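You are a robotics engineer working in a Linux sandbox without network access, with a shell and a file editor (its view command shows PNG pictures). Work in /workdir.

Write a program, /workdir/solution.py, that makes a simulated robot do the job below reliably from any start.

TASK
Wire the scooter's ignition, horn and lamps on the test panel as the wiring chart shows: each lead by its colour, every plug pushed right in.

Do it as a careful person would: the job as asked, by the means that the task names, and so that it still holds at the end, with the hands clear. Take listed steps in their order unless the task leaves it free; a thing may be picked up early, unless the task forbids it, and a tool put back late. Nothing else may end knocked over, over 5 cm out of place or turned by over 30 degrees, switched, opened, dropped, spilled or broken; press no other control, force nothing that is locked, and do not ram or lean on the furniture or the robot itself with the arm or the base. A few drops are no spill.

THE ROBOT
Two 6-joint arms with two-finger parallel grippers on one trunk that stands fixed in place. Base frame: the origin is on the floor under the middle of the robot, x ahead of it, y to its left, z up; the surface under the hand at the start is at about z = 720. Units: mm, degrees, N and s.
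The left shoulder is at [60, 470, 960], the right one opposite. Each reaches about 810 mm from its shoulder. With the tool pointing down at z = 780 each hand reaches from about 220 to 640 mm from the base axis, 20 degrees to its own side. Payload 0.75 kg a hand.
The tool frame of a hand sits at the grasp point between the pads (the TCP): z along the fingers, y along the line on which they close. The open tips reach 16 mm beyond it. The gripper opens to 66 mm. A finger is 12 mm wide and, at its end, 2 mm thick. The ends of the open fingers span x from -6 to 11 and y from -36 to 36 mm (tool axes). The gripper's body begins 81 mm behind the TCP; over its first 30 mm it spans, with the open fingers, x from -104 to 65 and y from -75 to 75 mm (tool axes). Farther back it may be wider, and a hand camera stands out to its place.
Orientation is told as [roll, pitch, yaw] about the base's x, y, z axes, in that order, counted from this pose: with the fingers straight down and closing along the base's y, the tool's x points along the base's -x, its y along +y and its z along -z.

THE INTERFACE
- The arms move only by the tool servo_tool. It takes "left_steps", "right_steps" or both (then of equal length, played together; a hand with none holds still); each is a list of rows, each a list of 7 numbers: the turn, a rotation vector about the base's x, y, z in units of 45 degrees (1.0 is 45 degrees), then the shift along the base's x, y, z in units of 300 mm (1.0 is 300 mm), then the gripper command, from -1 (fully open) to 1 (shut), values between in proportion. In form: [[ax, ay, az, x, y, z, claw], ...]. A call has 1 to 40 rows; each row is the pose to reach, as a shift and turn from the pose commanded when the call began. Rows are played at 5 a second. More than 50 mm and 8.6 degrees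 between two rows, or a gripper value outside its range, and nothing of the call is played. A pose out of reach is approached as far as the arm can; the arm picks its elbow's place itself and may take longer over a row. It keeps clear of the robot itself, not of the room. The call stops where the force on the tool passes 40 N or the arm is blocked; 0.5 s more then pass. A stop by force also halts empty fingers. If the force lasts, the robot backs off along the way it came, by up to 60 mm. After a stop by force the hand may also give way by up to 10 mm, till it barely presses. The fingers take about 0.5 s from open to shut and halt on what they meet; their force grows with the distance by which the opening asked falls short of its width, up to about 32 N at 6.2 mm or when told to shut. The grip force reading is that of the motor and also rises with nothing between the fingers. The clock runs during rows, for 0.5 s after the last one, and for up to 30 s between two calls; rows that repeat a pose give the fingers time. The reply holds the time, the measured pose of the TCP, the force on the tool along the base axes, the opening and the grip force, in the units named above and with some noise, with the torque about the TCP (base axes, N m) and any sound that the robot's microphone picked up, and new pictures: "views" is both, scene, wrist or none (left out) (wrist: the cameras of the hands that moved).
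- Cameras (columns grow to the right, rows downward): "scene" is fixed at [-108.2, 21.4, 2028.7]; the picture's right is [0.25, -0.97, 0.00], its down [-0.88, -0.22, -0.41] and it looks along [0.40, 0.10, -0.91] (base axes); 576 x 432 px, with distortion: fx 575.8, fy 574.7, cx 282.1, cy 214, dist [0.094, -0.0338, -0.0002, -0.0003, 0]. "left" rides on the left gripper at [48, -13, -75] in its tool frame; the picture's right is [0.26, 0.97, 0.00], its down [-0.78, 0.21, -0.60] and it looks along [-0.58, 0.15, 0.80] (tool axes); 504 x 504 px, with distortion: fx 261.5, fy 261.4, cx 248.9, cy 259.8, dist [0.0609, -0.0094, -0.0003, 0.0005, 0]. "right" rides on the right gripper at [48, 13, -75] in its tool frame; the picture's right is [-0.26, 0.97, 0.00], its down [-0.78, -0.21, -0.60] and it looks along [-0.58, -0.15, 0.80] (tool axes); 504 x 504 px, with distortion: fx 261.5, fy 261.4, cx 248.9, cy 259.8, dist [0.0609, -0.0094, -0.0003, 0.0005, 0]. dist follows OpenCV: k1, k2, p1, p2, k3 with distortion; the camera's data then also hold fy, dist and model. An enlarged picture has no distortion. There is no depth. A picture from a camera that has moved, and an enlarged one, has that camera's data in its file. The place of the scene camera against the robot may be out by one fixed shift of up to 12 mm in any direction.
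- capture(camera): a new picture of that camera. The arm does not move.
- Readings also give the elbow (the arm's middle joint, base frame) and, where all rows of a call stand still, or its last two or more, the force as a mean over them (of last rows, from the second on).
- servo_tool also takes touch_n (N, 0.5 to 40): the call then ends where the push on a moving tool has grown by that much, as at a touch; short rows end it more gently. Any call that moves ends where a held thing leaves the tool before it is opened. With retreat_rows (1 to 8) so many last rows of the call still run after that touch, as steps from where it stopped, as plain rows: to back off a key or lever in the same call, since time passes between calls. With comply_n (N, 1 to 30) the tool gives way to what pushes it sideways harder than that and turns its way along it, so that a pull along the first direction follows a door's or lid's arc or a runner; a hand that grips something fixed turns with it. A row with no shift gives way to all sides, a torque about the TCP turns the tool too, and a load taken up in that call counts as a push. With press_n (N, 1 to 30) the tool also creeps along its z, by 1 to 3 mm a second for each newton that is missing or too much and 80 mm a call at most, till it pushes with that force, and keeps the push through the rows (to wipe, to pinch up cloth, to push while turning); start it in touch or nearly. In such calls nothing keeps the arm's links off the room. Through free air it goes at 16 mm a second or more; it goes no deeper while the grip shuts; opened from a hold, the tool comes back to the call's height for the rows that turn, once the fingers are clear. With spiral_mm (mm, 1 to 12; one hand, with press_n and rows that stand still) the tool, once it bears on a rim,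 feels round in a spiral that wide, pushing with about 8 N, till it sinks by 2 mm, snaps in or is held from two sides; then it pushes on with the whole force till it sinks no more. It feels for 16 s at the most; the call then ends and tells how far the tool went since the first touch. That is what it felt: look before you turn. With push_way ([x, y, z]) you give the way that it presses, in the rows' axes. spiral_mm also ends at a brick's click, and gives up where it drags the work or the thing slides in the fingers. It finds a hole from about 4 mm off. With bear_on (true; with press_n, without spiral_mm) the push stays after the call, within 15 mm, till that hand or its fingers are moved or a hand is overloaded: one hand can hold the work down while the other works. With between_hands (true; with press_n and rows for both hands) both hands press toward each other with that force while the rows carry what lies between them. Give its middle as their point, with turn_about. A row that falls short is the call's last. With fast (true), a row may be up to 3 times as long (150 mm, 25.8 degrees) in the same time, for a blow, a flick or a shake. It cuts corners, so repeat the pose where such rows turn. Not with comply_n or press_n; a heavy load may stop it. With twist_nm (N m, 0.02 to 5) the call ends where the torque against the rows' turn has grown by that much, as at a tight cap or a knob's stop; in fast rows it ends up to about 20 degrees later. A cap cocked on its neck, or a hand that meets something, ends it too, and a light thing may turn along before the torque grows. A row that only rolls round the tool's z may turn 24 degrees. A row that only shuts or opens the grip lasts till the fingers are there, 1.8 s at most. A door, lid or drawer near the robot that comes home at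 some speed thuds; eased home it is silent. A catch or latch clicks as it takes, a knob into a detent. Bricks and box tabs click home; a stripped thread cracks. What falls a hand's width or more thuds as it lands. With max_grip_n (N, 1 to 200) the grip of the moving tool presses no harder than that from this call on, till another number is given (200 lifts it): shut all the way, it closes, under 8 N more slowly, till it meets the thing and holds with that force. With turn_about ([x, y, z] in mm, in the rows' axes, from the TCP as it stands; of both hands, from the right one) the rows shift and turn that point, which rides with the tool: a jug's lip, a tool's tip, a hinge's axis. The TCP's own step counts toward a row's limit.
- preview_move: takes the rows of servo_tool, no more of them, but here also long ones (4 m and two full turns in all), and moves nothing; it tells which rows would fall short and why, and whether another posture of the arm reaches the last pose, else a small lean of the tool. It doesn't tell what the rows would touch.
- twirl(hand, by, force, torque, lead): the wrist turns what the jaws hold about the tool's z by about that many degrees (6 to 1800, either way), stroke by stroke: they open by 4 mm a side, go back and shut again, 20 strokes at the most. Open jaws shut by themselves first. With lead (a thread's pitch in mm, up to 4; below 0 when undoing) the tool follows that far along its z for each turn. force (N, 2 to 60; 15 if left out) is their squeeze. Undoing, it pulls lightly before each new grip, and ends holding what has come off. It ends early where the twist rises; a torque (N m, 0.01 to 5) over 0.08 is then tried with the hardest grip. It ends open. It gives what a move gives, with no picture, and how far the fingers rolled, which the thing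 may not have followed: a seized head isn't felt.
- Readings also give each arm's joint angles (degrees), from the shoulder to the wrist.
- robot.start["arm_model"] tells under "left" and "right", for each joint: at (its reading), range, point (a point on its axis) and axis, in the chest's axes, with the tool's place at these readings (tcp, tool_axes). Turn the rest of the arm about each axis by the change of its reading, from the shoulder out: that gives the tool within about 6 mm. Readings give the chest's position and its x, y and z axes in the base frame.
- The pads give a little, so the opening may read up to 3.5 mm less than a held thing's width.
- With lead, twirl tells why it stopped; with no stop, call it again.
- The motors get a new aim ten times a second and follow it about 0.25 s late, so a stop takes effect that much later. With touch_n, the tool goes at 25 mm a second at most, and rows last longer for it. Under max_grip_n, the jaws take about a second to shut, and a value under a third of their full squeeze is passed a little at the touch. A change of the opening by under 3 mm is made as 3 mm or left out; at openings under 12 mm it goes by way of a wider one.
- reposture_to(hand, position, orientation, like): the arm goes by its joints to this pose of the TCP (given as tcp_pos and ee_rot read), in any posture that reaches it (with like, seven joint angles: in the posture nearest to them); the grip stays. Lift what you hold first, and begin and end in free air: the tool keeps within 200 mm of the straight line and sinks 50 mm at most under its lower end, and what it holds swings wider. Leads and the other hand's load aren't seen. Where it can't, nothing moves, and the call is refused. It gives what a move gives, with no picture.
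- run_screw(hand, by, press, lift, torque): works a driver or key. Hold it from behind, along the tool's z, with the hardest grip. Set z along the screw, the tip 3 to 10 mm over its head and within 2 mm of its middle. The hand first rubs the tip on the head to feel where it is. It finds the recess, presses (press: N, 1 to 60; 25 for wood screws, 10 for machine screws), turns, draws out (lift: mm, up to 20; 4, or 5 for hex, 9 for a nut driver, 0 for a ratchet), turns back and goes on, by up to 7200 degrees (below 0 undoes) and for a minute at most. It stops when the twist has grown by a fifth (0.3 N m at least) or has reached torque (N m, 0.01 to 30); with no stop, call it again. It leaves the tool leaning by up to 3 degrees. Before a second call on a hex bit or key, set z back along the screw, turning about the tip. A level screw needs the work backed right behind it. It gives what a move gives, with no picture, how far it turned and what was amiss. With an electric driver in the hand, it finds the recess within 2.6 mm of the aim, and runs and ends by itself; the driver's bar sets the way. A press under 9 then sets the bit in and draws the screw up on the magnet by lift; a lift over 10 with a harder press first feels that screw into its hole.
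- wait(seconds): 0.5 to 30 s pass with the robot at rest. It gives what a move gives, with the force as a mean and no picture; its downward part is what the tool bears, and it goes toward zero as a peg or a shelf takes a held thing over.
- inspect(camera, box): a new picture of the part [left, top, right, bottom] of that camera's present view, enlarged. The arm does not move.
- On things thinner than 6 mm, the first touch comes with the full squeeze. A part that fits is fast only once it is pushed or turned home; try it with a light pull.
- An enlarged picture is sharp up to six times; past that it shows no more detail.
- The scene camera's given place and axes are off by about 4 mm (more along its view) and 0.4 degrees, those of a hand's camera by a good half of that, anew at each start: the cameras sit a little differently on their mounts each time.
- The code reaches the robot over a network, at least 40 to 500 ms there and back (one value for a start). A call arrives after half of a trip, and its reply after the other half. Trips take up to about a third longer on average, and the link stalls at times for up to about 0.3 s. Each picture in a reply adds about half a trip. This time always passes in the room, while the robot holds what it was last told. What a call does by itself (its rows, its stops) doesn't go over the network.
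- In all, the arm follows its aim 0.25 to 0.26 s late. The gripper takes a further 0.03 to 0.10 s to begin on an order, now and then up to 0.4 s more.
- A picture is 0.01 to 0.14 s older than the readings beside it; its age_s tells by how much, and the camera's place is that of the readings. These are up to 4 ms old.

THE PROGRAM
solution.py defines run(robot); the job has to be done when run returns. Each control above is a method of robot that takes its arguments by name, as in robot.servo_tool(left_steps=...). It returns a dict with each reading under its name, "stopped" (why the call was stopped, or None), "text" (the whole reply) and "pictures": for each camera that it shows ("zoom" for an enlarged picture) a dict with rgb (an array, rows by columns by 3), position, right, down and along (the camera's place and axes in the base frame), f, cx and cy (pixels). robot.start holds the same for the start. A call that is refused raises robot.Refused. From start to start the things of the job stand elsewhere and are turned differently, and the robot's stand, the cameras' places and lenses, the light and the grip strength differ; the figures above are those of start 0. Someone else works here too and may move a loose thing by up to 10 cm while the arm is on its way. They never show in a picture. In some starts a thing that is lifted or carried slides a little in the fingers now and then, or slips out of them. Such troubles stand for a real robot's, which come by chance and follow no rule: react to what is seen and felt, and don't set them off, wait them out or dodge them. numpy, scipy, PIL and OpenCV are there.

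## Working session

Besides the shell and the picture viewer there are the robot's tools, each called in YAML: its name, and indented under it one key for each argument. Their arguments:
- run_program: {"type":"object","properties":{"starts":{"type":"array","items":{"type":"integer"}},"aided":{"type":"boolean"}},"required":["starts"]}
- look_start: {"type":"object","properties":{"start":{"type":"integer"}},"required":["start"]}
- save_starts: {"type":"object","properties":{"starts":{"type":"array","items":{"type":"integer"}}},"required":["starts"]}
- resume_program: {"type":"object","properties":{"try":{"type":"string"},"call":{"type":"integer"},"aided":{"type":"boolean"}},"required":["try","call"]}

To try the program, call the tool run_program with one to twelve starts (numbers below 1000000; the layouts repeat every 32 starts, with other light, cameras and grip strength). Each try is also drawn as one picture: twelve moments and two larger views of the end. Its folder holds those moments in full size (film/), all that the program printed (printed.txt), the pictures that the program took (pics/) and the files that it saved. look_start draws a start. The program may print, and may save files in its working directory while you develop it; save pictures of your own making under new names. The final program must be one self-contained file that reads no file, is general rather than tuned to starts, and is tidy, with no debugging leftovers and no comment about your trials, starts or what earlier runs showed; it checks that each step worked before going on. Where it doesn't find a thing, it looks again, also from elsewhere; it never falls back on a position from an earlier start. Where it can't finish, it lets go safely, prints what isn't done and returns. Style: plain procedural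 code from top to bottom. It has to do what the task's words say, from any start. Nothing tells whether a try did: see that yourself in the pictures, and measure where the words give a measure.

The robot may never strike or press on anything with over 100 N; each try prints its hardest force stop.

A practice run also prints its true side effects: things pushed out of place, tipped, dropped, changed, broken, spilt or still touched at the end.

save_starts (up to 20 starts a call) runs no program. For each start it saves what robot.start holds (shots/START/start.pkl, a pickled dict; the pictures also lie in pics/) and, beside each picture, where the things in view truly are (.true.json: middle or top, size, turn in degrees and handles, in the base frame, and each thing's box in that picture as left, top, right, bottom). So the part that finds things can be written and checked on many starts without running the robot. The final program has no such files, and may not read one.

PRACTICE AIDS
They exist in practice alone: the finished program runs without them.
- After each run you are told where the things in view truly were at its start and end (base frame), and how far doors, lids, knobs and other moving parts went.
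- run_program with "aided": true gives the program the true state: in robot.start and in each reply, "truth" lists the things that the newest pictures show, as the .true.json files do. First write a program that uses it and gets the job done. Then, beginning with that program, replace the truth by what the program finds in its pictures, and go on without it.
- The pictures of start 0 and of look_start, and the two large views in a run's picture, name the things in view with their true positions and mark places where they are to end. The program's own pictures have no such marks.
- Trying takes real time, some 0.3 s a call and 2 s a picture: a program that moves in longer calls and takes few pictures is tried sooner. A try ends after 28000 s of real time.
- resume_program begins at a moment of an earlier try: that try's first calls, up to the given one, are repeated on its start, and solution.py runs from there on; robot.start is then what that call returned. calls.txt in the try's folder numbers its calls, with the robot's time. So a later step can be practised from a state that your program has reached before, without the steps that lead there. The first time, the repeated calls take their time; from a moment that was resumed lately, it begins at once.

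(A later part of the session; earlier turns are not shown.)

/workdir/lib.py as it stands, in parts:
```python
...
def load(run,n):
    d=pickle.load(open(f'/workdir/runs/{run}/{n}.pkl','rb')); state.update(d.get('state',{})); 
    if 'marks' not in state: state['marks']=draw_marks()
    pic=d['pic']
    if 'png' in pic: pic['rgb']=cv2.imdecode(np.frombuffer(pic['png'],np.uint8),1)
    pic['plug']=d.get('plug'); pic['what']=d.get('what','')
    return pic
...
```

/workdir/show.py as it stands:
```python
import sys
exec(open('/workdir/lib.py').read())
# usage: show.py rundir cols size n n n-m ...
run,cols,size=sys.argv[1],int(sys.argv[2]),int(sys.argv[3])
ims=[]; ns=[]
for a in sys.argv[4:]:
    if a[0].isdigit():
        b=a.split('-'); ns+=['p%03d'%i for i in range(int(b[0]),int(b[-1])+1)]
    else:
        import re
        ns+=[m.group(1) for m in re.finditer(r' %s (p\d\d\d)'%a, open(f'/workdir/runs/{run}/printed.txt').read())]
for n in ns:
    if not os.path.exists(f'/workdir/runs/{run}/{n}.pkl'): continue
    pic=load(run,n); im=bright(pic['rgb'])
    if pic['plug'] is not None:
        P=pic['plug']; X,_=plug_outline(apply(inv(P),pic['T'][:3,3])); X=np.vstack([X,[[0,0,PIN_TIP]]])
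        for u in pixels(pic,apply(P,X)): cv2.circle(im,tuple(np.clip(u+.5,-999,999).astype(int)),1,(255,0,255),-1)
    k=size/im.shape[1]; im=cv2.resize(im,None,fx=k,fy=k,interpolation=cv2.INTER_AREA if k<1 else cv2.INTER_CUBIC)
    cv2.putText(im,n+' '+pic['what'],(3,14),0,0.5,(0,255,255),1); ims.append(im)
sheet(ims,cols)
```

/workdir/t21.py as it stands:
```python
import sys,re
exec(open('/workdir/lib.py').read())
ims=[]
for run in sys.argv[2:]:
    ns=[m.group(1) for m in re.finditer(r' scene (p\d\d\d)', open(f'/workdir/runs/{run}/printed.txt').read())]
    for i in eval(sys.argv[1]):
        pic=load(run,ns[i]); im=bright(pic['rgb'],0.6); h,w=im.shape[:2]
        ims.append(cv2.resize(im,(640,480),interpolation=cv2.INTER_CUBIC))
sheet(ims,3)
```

```bash
cd /workdir; awk '$1>735 && $1<872 && / plug | over /' runs/028_start49/printed.txt | cut -c1-120; awk '$1>1117 && $1<1165' runs/028_start49/printed.txt | cut -c1-200; awk '$1>2200' runs/028_start49/printed.txt | tail -12| cut -c1-200; grep -n -m3 -A2 "^ *[0-9]* *112[0-9]\." runs/028_start49/calls.txt | cut -c1-400; head -3 runs/028_start49/calls.txt | cut -c1-300
```

```text
 736.2 r plug p149 blue 0.78 0.81 [-64.7 -1.7 49.9] [-0.03 -0.05 -1.00] | -75 -6 57 q 65 45 88 -97 34 122 g 12.8
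 737.9 r over p150 10 | -76 -11 42 q 66 48 90 -106 37 134 g 12.8
 737.9 r plug p151 blue 0.70 0.82 [-65.9 -6.5 35.3] [0.01 0.00 -1.00] | -76 -11 42 q 66 48 90 -106 37 134 g 12.8
 759.9 r plug p152 blue 0.81 0.76 [-67.8 -4.7 14.9] [0.04 -0.01 -1.00] | -78 -10 20 q 66 50 88 -107 37 133 g 12.6
 765.0 r plug p153 blue 0.99 0.80 [-67.8 -4.4 14.7] [0.01 -0.01 -1.00] | -91 -11 37 q 67 47 92 -107 38 134 g 25.6
 791.0 r plug p154 blue 1.00 0.73 [-68.4 -5.3 14.8] [0.03 0.01 -1.00] | -86 -13 59 q 66 45 93 -110 39 138 g 25.9
 817.3 r plug p155 blue 1.00 0.76 [-68.6 -4.9 14.4] [0.03 -0.01 -1.00] | -84 -13 58 q 66 45 95 -117 38 139 g 25.7
 843.9 r plug p156 blue 1.00 0.81 [-68.6 -5.5 14.0] [0.03 0.01 -1.00] | -86 -14 57 q 65 45 97 -124 39 143 g 25.6
 869.9 r plug p157 blue 1.00 0.77 [-69.0 -5.6 14.0] [0.04 -0.00 -1.00] | -86 -14 54 q 65 45 97 -127 40 144 g 25.6
1117.4 r pushed  B 3 [2.8 -1.6 2.9] 13  4 [2.8 -1.7 2.7] 15  5 [3.3 -1.8 2.7] 18  | -74 -8 41 q 65 47 86 -93 32 119 g 12.8
1120.5 r plug p228 blue 0.71 0.72 [-68.4 -3.4 37.2] [-0.15 -0.08 -0.99] | -78 -8 48 q 65 45 87 -89 32 116 g 12.8
1120.5 r held  True [3.6 0.1 14.9] 66.64 | -78 -8 48 q 65 45 87 -89 32 116 g 12.8
1120.5 r insertion  inf 0 | -78 -8 48 q 65 45 87 -89 32 116 g 12.8
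1120.5 r rest  4.11 50 ([-150.0 -40.0 -28.5], 90.00) | -78 -8 48 q 65 45 87 -89 32 116 g 12.8
1128.9 r STOP  [4.7 5.9 -5.4] stopped in row 27 (right hand): the force on the tool passed its limit at 40 N (the readings are fro | -105 -44 82 q 57 36 81 -8 39 126 g 12.8
1128.9 r SHORT  [-150.1 -49.2 3.8] | -105 -44 82 q 57 36 81 -8 39 126 g 12.8
1130.2 r SHORT  [-150.1 -49.2 3.8] | -104 -44 87 q 57 36 79 -5 42 130 g 12.8
1131.5 r STOP  [7.1 9.2 -8.9] stopped in row 4 (right hand): the force on the tool passed its limit at 40 N (the readings are from | -101 -43 91 q 57 36 79 -5 42 133 g 12.8
1131.5 r SHORT  [-150.1 -49.2 3.8] | -101 -43 91 q 57 36 79 -5 42 133 g 12.8
1134.9 l scene p229 | -191 395 271 q -7 -21 115 3 88 -2 g 66.1
1137.2 r SHORT  [-61.8 -249.2 144.0] | -101 -82 143 q 55 28 80 -5 53 106 g 65.9
1139.1 r SHORT  [-61.8 -249.2 144.0] | -92 -129 144 q 51 25 84 -5 57 78 g 65.9
1140.8 r SHORT  [-61.8 -249.2 144.0] | -83 -163 145 q 48 24 85 -5 60 57 g 65.9
1140.8 r overlook p230 [-70.0 -255.0 -36.0] 0 | -84 -162 145 q 48 24 85 -5 60 57 g 65.9
1140.8 r plug p231 purple 1.00 0.84 [-130.5 -268.4 -24.4] [0.00 1.00 -0.05] | -84 -163 145 q 48 24 85 -5 60 57 g 65.9
1140.8 r plug p232 purple 0.97 0.87 [-82.4 -268.3 -26.2] [0.00 1.00 -0.05] | -84 -163 145 q 48 24 85 -5 60 57 g 65.9
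1140.8 l options  ((1.20, right), (5.04, right)) | -191 395 271 q -7 -21 115 3 88 -2 g 66.1
1140.8 r grasp  5.04 (32, 61, 7, 0) [-82.4 -268.3 -26.2] 89.82 | -84 -163 145 q 48 24 85 -5 60 57 g 65.9
1144.0 r SHORT  [-76.3 -278.8 23.7] | -84 -172 145 q 47 23 87 -5 60 63 g 31.9
1145.3 r SHORT  [-76.3 -278.8 23.7] | -85 -179 149 q 47 21 89 -5 59 69 g 31.9
1146.7 r SHORT  [-76.3 -278.8 23.7] | -84 -186 153 q 46 20 90 -5 59 74 g 31.9
1146.7 r plug p233 purple 0.99 0.87 [-83.2 -268.4 -27.2] [0.00 1.00 -0.05] | -85 -185 152 q 46 20 90 -5 59 74 g 31.9
1148.0 r plug p234 purple 0.98 0.88 [-82.7 -268.0 -27.4] [0.00 1.00 -0.05] | -85 -189 146 q 46 20 91 -5 58 78 g 31.9
1154.2 r down  [-6.3 -30.4 -45.8 109.3 -23.8 -78.0] | -90 -212 103 q 44 21 99 -5 51 95 g 31.9
1156.8 r LOST  | -90 -214 99 q 44 22 99 -5 51 97 g 0.0
1158.8 r SHORT  [-122.7 -262.1 155.6] | -98 -225 136 q 44 17 98 -5 58 74 g 66.1
1160.6 r SHORT  [-122.7 -262.1 155.6] | -106 -234 142 q 44 15 99 -5 60 56 g 66.1
1162.1 r SHORT  [-122.7 -262.1 155.6] | -111 -241 146 q 44 14 100 -5 61 42 g 66.1
1162.1 r overlook p235 [-130.5 -268.4 -24.4] 0 | -111 -241 146 q 44 14 100 -5 61 43 g 66.1
1162.1 r plug p236 purple 1.00 0.91 [-131.4 -268.0 -27.8] [0.01 1.00 -0.05] | -111 -241 146 q 44 14 100 -5 61 43 g 66.1
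1162.1 r plug p237 purple 1.00 0.89 [-83.2 -267.8 -29.5] [0.00 1.00 -0.05] | -111 -241 146 q 44 14 100 -5 61 43 g 66.1
1162.1 l options  ((1.95, right), (4.92, right)) | -191 395 271 q -7 -21 115 3 88 -2 g 66.1
1162.1 r grasp  1.95 (32, 56, 0, 0) [-131.4 -268.0 -27.8] 89.62 | -111 -241 146 q 44 14 100 -5 61 43 g 66.1
2302.7 r SHORT  [-175.3 -478.5 261.0] | -166 -398 258 q 28 -12 110 -5 83 20 g 65.9
2304.0 r SHORT  [-175.3 -478.5 261.0] | -169 -418 260 q 25 -15 112 -5 83 18 g 65.9
2305.1 r SHORT  [-175.3 -478.5 261.0] | -170 -427 260 q 23 -16 113 -5 83 17 g 65.9
2311.2 l check p537 110 -60 26 | -30 149 180 q -29 26 76 -11 78 80 g 66.1
2311.2 l plug p538 yellow 0.76 0 [-67.0 115.0 13.5] [-0.00 -0.00 -1.00] | -30 149 180 q -29 26 76 -11 78 80 g 66.1
2311.2 l checked  SWITCH IN None | -30 149 180 q -29 26 76 -11 78 80 g 66.1
2311.2 l plug p539 white 0.56 0.63 [-66.0 77.1 16.5] [-0.00 -0.01 -1.00] | -30 149 180 q -29 26 76 -11 78 80 g 66.1
2311.2 l checked  SWITCH STOP 0.51 | -30 149 180 q -29 26 76 -11 78 80 g 66.1
2311.2 l unseen  (SWITCH IN, COIL STOP, HORN HORN, SWITCH HORN, HEADLAMP HEAD, SWITCH HEAD) () | -30 149 180 q -29 26 76 -11 78 80 g 66.1
Not done: no purple plug is home in TAIL LAMP TAIL.
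Not done: no purple plug is home in SWITCH TAIL.
2319.0 l scene p540 | -184 398 269 q -9 -19 114 5 88 -1 g 66.1
692:692 1120.5 s servo_tool
693:693 1120.7 s inspect
694:694 1128.9 s servo_tool
695-695 1130.2 s servo_tool
696-696 1131.5 s servo_tool
1 0.1 s inspect
2 2.5 s servo_tool
3 2.6 s inspect
```

View /workdir/runs/028_start49/film.png

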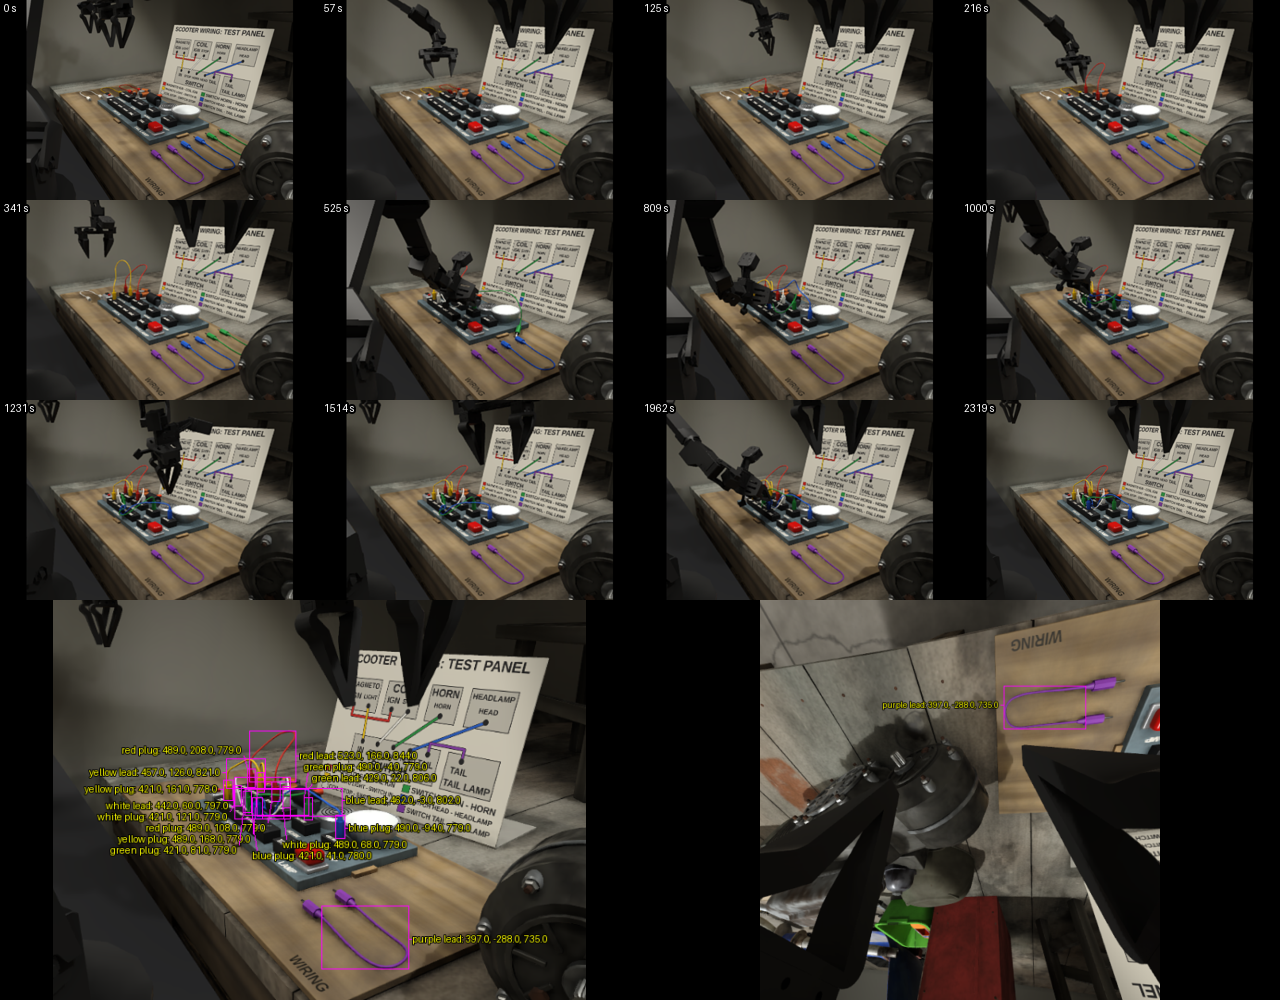

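```bash
cd /workdir; python3 -c "
import pickle;d=pickle.load(open('shots/0/start.pkl','rb'));print(d['arm_model']['right']['range']); print([k for k in d])"; awk '$1>869 && $1<1047' runs/028_start49/printed.txt | sed -e 's/\[.*|/ |/' | cut -c1-120 | awk '$2=="r"' | head -70; python3 show.py 028_start49 3 500 150 152-157
```

```text
[[-175.0, 175.0], [-104.0, 70.0], [0.0, 0.0], [2.0, 178.0], [-175.0, 175.0], [-105.0, 126.0], [-175.0, 175.0]]
['stopped', 'text', 'clock', 'left_tcp_pos', 'left_ee_rot', 'left_ft_force', 'left_ft_torque', 'left_finger_gap', 'left_grasp_force', 'left_joint angles', 'left_elbow', 'right_tcp_pos', 'right_ee_rot', 'right_ft_force', 'right_ft_torque', 'right_finger_gap', 'right_grasp_force', 'right_joint angles', 'right_elbow', 'chest position', 'chest axes', 'pictures', 'arm_model']
 869.9 r plug p157 blue 1.00 0.77  | -86 -14 54 q 65 45 97 -127 40 144 g 25.6
 869.9 r short  1.16 | -86 -14 54 q 65 45 97 -127 40 144 g 25.6
 876.1 r overlook p158  | -107 -44 156 q 55 35 65 3 64 0 g 65.5
 876.1 r plug p159 blue 1.00 0.28  | -107 -44 156 q 55 35 65 3 64 0 g 65.5
 876.1 r plug p160 blue 1.00 0.30  | -107 -43 156 q 55 35 65 3 64 0 g 65.5
 876.1 r plug p161 blue 0.99 0.30  | -106 -43 156 q 55 35 65 3 64 0 g 65.5
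 876.1 r plug p162 blue 0.92 0  | -106 -43 157 q 55 35 65 3 64 0 g 65.5
 876.1 r plug p163 blue 0.81 0  | -106 -43 157 q 55 35 65 3 64 0 g 65.5
 876.1 r plug p164 blue 1.00 0.80  | -106 -43 157 q 55 35 65 3 64 0 g 65.5
 876.1 r grasp  1.65 (32, 50, 84, 0)  | -106 -43 157 q 55 35 65 3 64 0 g 65.5
 886.9 r plug p165 blue 0.87 0.82  | -70 -20 65 q 43 43 83 75 34 -105 g 31.7
 889.0 r plug p166 blue 0.51 0.81  | -72 -13 36 q 46 45 86 83 26 -108 g 31.7
 893.1 r down   | -68 -14 24 q 43 49 80 77 34 -108 g 31.7
 901.0 r plug p167 blue 0.63 0.63  | -68 -20 34 q 43 47 81 73 34 -105 g 13.7
 901.0 r held  True  | -68 -20 34 q 43 47 81 73 34 -105 g 13.7
 901.0 r insertion  0.11 20 | -68 -20 34 q 43 47 81 73 34 -105 g 13.7
 909.1 r LOST  | -81 -9 68 q 66 44 79 -58 38 87 g 2.2
 913.3 r SHORT   | -98 -32 175 q 55 36 60 5 65 -1 g 65.5
 914.8 r overlook p168  | -103 -40 158 q 55 36 63 3 64 -1 g 65.5
 914.8 r plug p169 blue 1.00 0.27  | -103 -40 158 q 55 36 63 3 64 -1 g 65.5
 914.8 r plug p170 blue 1.00 0.29  | -103 -40 158 q 55 36 63 3 64 -1 g 65.5
 914.8 r plug p171 blue 0.94 0  | -103 -40 158 q 55 36 63 3 64 -1 g 65.5
 914.8 r plug p172 blue 0.96 0  | -103 -40 158 q 55 36 63 3 64 -1 g 65.5
 914.8 r plug p173 blue 0.96 0  | -103 -40 158 q 55 36 63 3 64 -1 g 65.5
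 914.8 r plug p174 blue 0.92 0.67  | -103 -40 158 q 55 36 63 3 64 -1 g 65.5
 914.8 r grasp  1.89 (32, 50, 144, 0)  | -103 -40 158 q 55 36 63 3 64 -1 g 65.5
 925.0 r plug p175 blue 1.00 0.80  | -81 -14 61 q 64 42 86 -72 30 98 g 31.7
 926.9 r plug p176 blue 0.90 0.82  | -75 -10 37 q 60 43 90 -96 14 110 g 31.7
 929.9 r down   | -74 -10 25 q 57 44 91 -124 8 132 g 31.7
 933.0 r plug p177 blue 0.50 0.68  | -76 -15 31 q 57 42 92 -100 6 107 g 13.3
 933.0 r held  True  | -76 -15 31 q 57 42 92 -100 6 107 g 13.3
 933.0 r insertion  0.12 20 | -76 -15 31 q 57 42 92 -100 6 107 g 13.3
 937.4 r LOST  | -75 -9 78 q 65 43 79 -57 36 86 g 1.6
 941.6 r overlook p178  | -97 -33 163 q 54 38 58 5 67 -1 g 65.5
 941.6 r plug p179 blue 1.00 0.22  | -96 -33 163 q 54 38 58 5 67 -1 g 65.5
 941.6 r plug p180 blue 1.00 0.31  | -96 -33 163 q 54 38 58 5 67 -1 g 65.5
 941.6 r plug p181 blue 0.89 0.21  | -96 -33 163 q 54 38 58 5 67 -1 g 65.5
 941.6 r plug p182 blue 0.86 0  | -96 -33 163 q 54 38 58 5 67 -1 g 65.5
 941.6 r plug p183 blue 0.85 0  | -96 -33 163 q 54 38 58 5 67 -1 g 65.5
 941.6 r plug p184 blue 1.00 0.80  | -96 -33 163 q 54 38 58 5 67 -1 g 65.5
 941.6 r grasp  1.69 (32, 50, -24, 0)  | -96 -33 163 q 54 38 58 5 67 -1 g 65.5
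 951.8 r plug p185 blue 0.71 0.60  | -68 -20 69 q 42 44 79 68 39 -97 g 31.7
 957.7 r overlook p186  | -87 -33 189 q 54 40 49 3 74 -1 g 65.5
 957.7 r plug p187 blue 0.99 0.27  | -87 -32 189 q 54 40 49 3 74 -1 g 65.5
 957.7 r plug p188 blue 1.00 0.29  | -87 -32 189 q 54 40 49 3 74 -1 g 65.5
 957.7 r plug p189 blue 0.88 0  | -87 -32 189 q 54 40 49 3 74 -1 g 65.5
 957.7 r plug p190 blue 0.88 0  | -87 -32 189 q 54 40 49 3 74 -1 g 65.5
 957.7 r plug p191 blue 0.83 0  | -87 -32 189 q 54 40 49 3 74 -1 g 65.5
 957.7 r plug p192 blue 1.00 0  | -87 -32 189 q 54 40 49 3 74 -1 g 65.5
 966.1 r overlook p193  | -34 -79 176 q 37 46 46 34 81 -80 g 65.5
 966.1 r plug p194 blue 0.99 0.28  | -34 -79 176 q 37 46 46 34 81 -80 g 65.5
 966.1 r plug p195 blue 0.93 0.20  | -33 -79 177 q 37 46 46 34 81 -80 g 65.5
 966.1 r plug p196 blue 0.94 0.35  | -33 -79 177 q 37 46 46 34 81 -80 g 65.5
 966.1 r plug p197 blue 0.96 0  | -33 -79 177 q 37 46 46 34 81 -80 g 65.5
 966.1 r plug p198 blue 0.84 0  | -33 -79 177 q 37 46 46 34 81 -80 g 65.5
 966.1 r plug p199 blue 0.99 0.79  | -33 -79 177 q 37 46 46 34 81 -80 g 65.5
 966.1 r grasp  1.67 (32, 50, -12, 0)  | -33 -79 177 q 37 46 46 34 81 -80 g 65.5
 975.5 r plug p200 blue 0.51 0.63  | -71 -19 69 q 45 41 84 71 30 -96 g 31.7
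 978.6 r plug p201 blue 0.34 0.73  | -67 -15 36 q 45 46 82 75 29 -100 g 31.7
 984.0 r down   | -73 -9 27 q 53 44 90 117 4 -119 g 31.3
 991.7 r plug p202 blue 0.42 0.60  | -74 -18 33 q 53 42 91 84 3 -86 g 13.7
 991.7 r held  True  | -74 -18 33 q 53 42 91 84 3 -86 g 13.7
 991.7 r insertion  0.10 20 | -74 -18 33 q 53 42 91 84 3 -86 g 13.7
 999.6 r LOST  | -75 -13 67 q 63 44 75 -45 38 75 g 2.2
1003.5 r overlook p203  | -95 -37 165 q 54 37 60 5 66 -1 g 66.1
1003.5 r plug p204 blue 1.00 0.29  | -95 -37 166 q 54 37 59 5 66 -1 g 66.1
1003.5 r plug p205 blue 0.99 0.30  | -95 -37 166 q 54 37 60 4 66 -1 g 66.1
1003.5 r plug p206 blue 0.98 0  | -95 -37 167 q 54 37 59 4 66 -1 g 66.1
1003.5 r plug p207 blue 0.87 0  | -95 -37 167 q 54 37 59 4 66 -1 g 66.1
1003.5 r plug p208 blue 0.96 0  | -94 -37 167 q 54 37 59 5 66 -1 g 66.1
```

View /workdir/tmp/m.png

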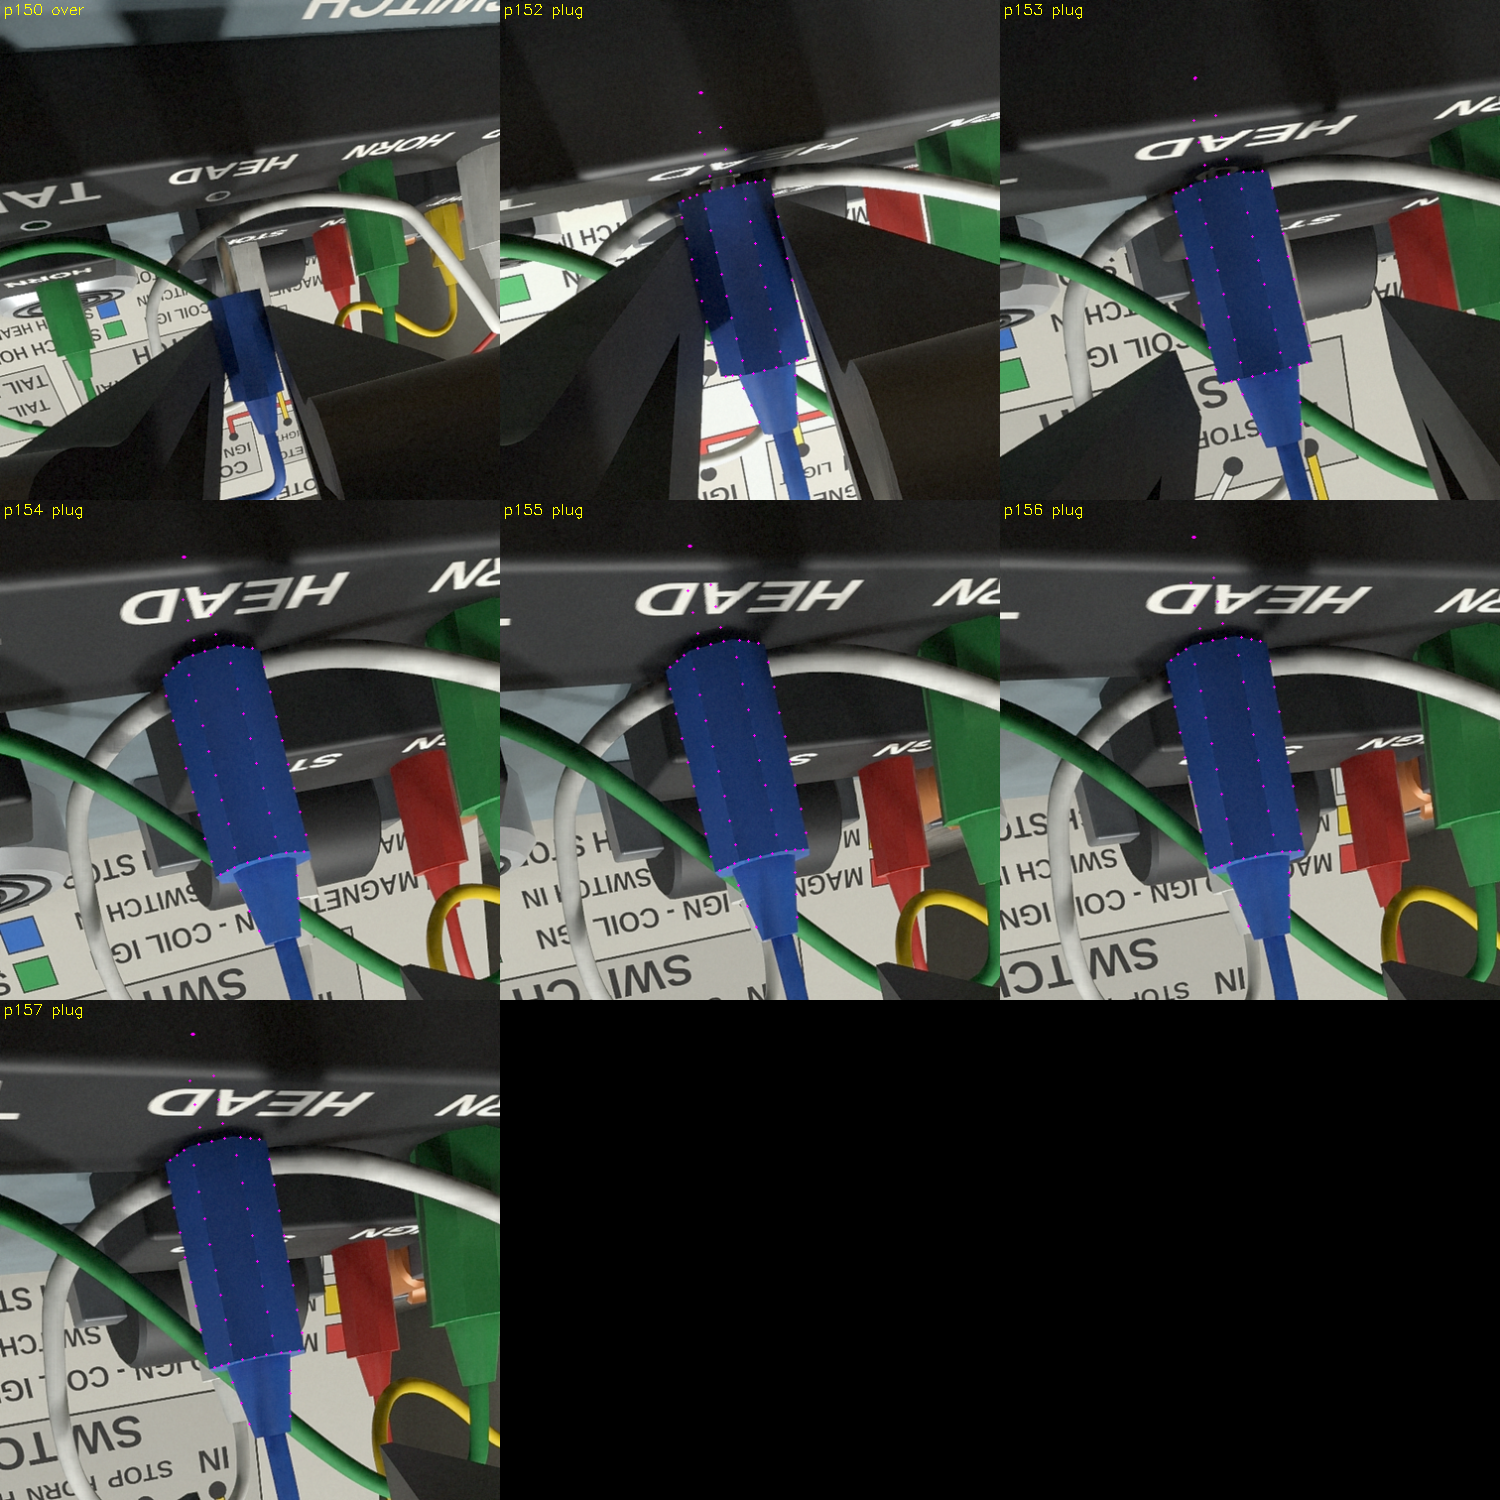

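```bash
cd /workdir; python3 t21.py "[4,5,6]" 028_start38 028_start55 028_start45
```

```text
(no output)
```

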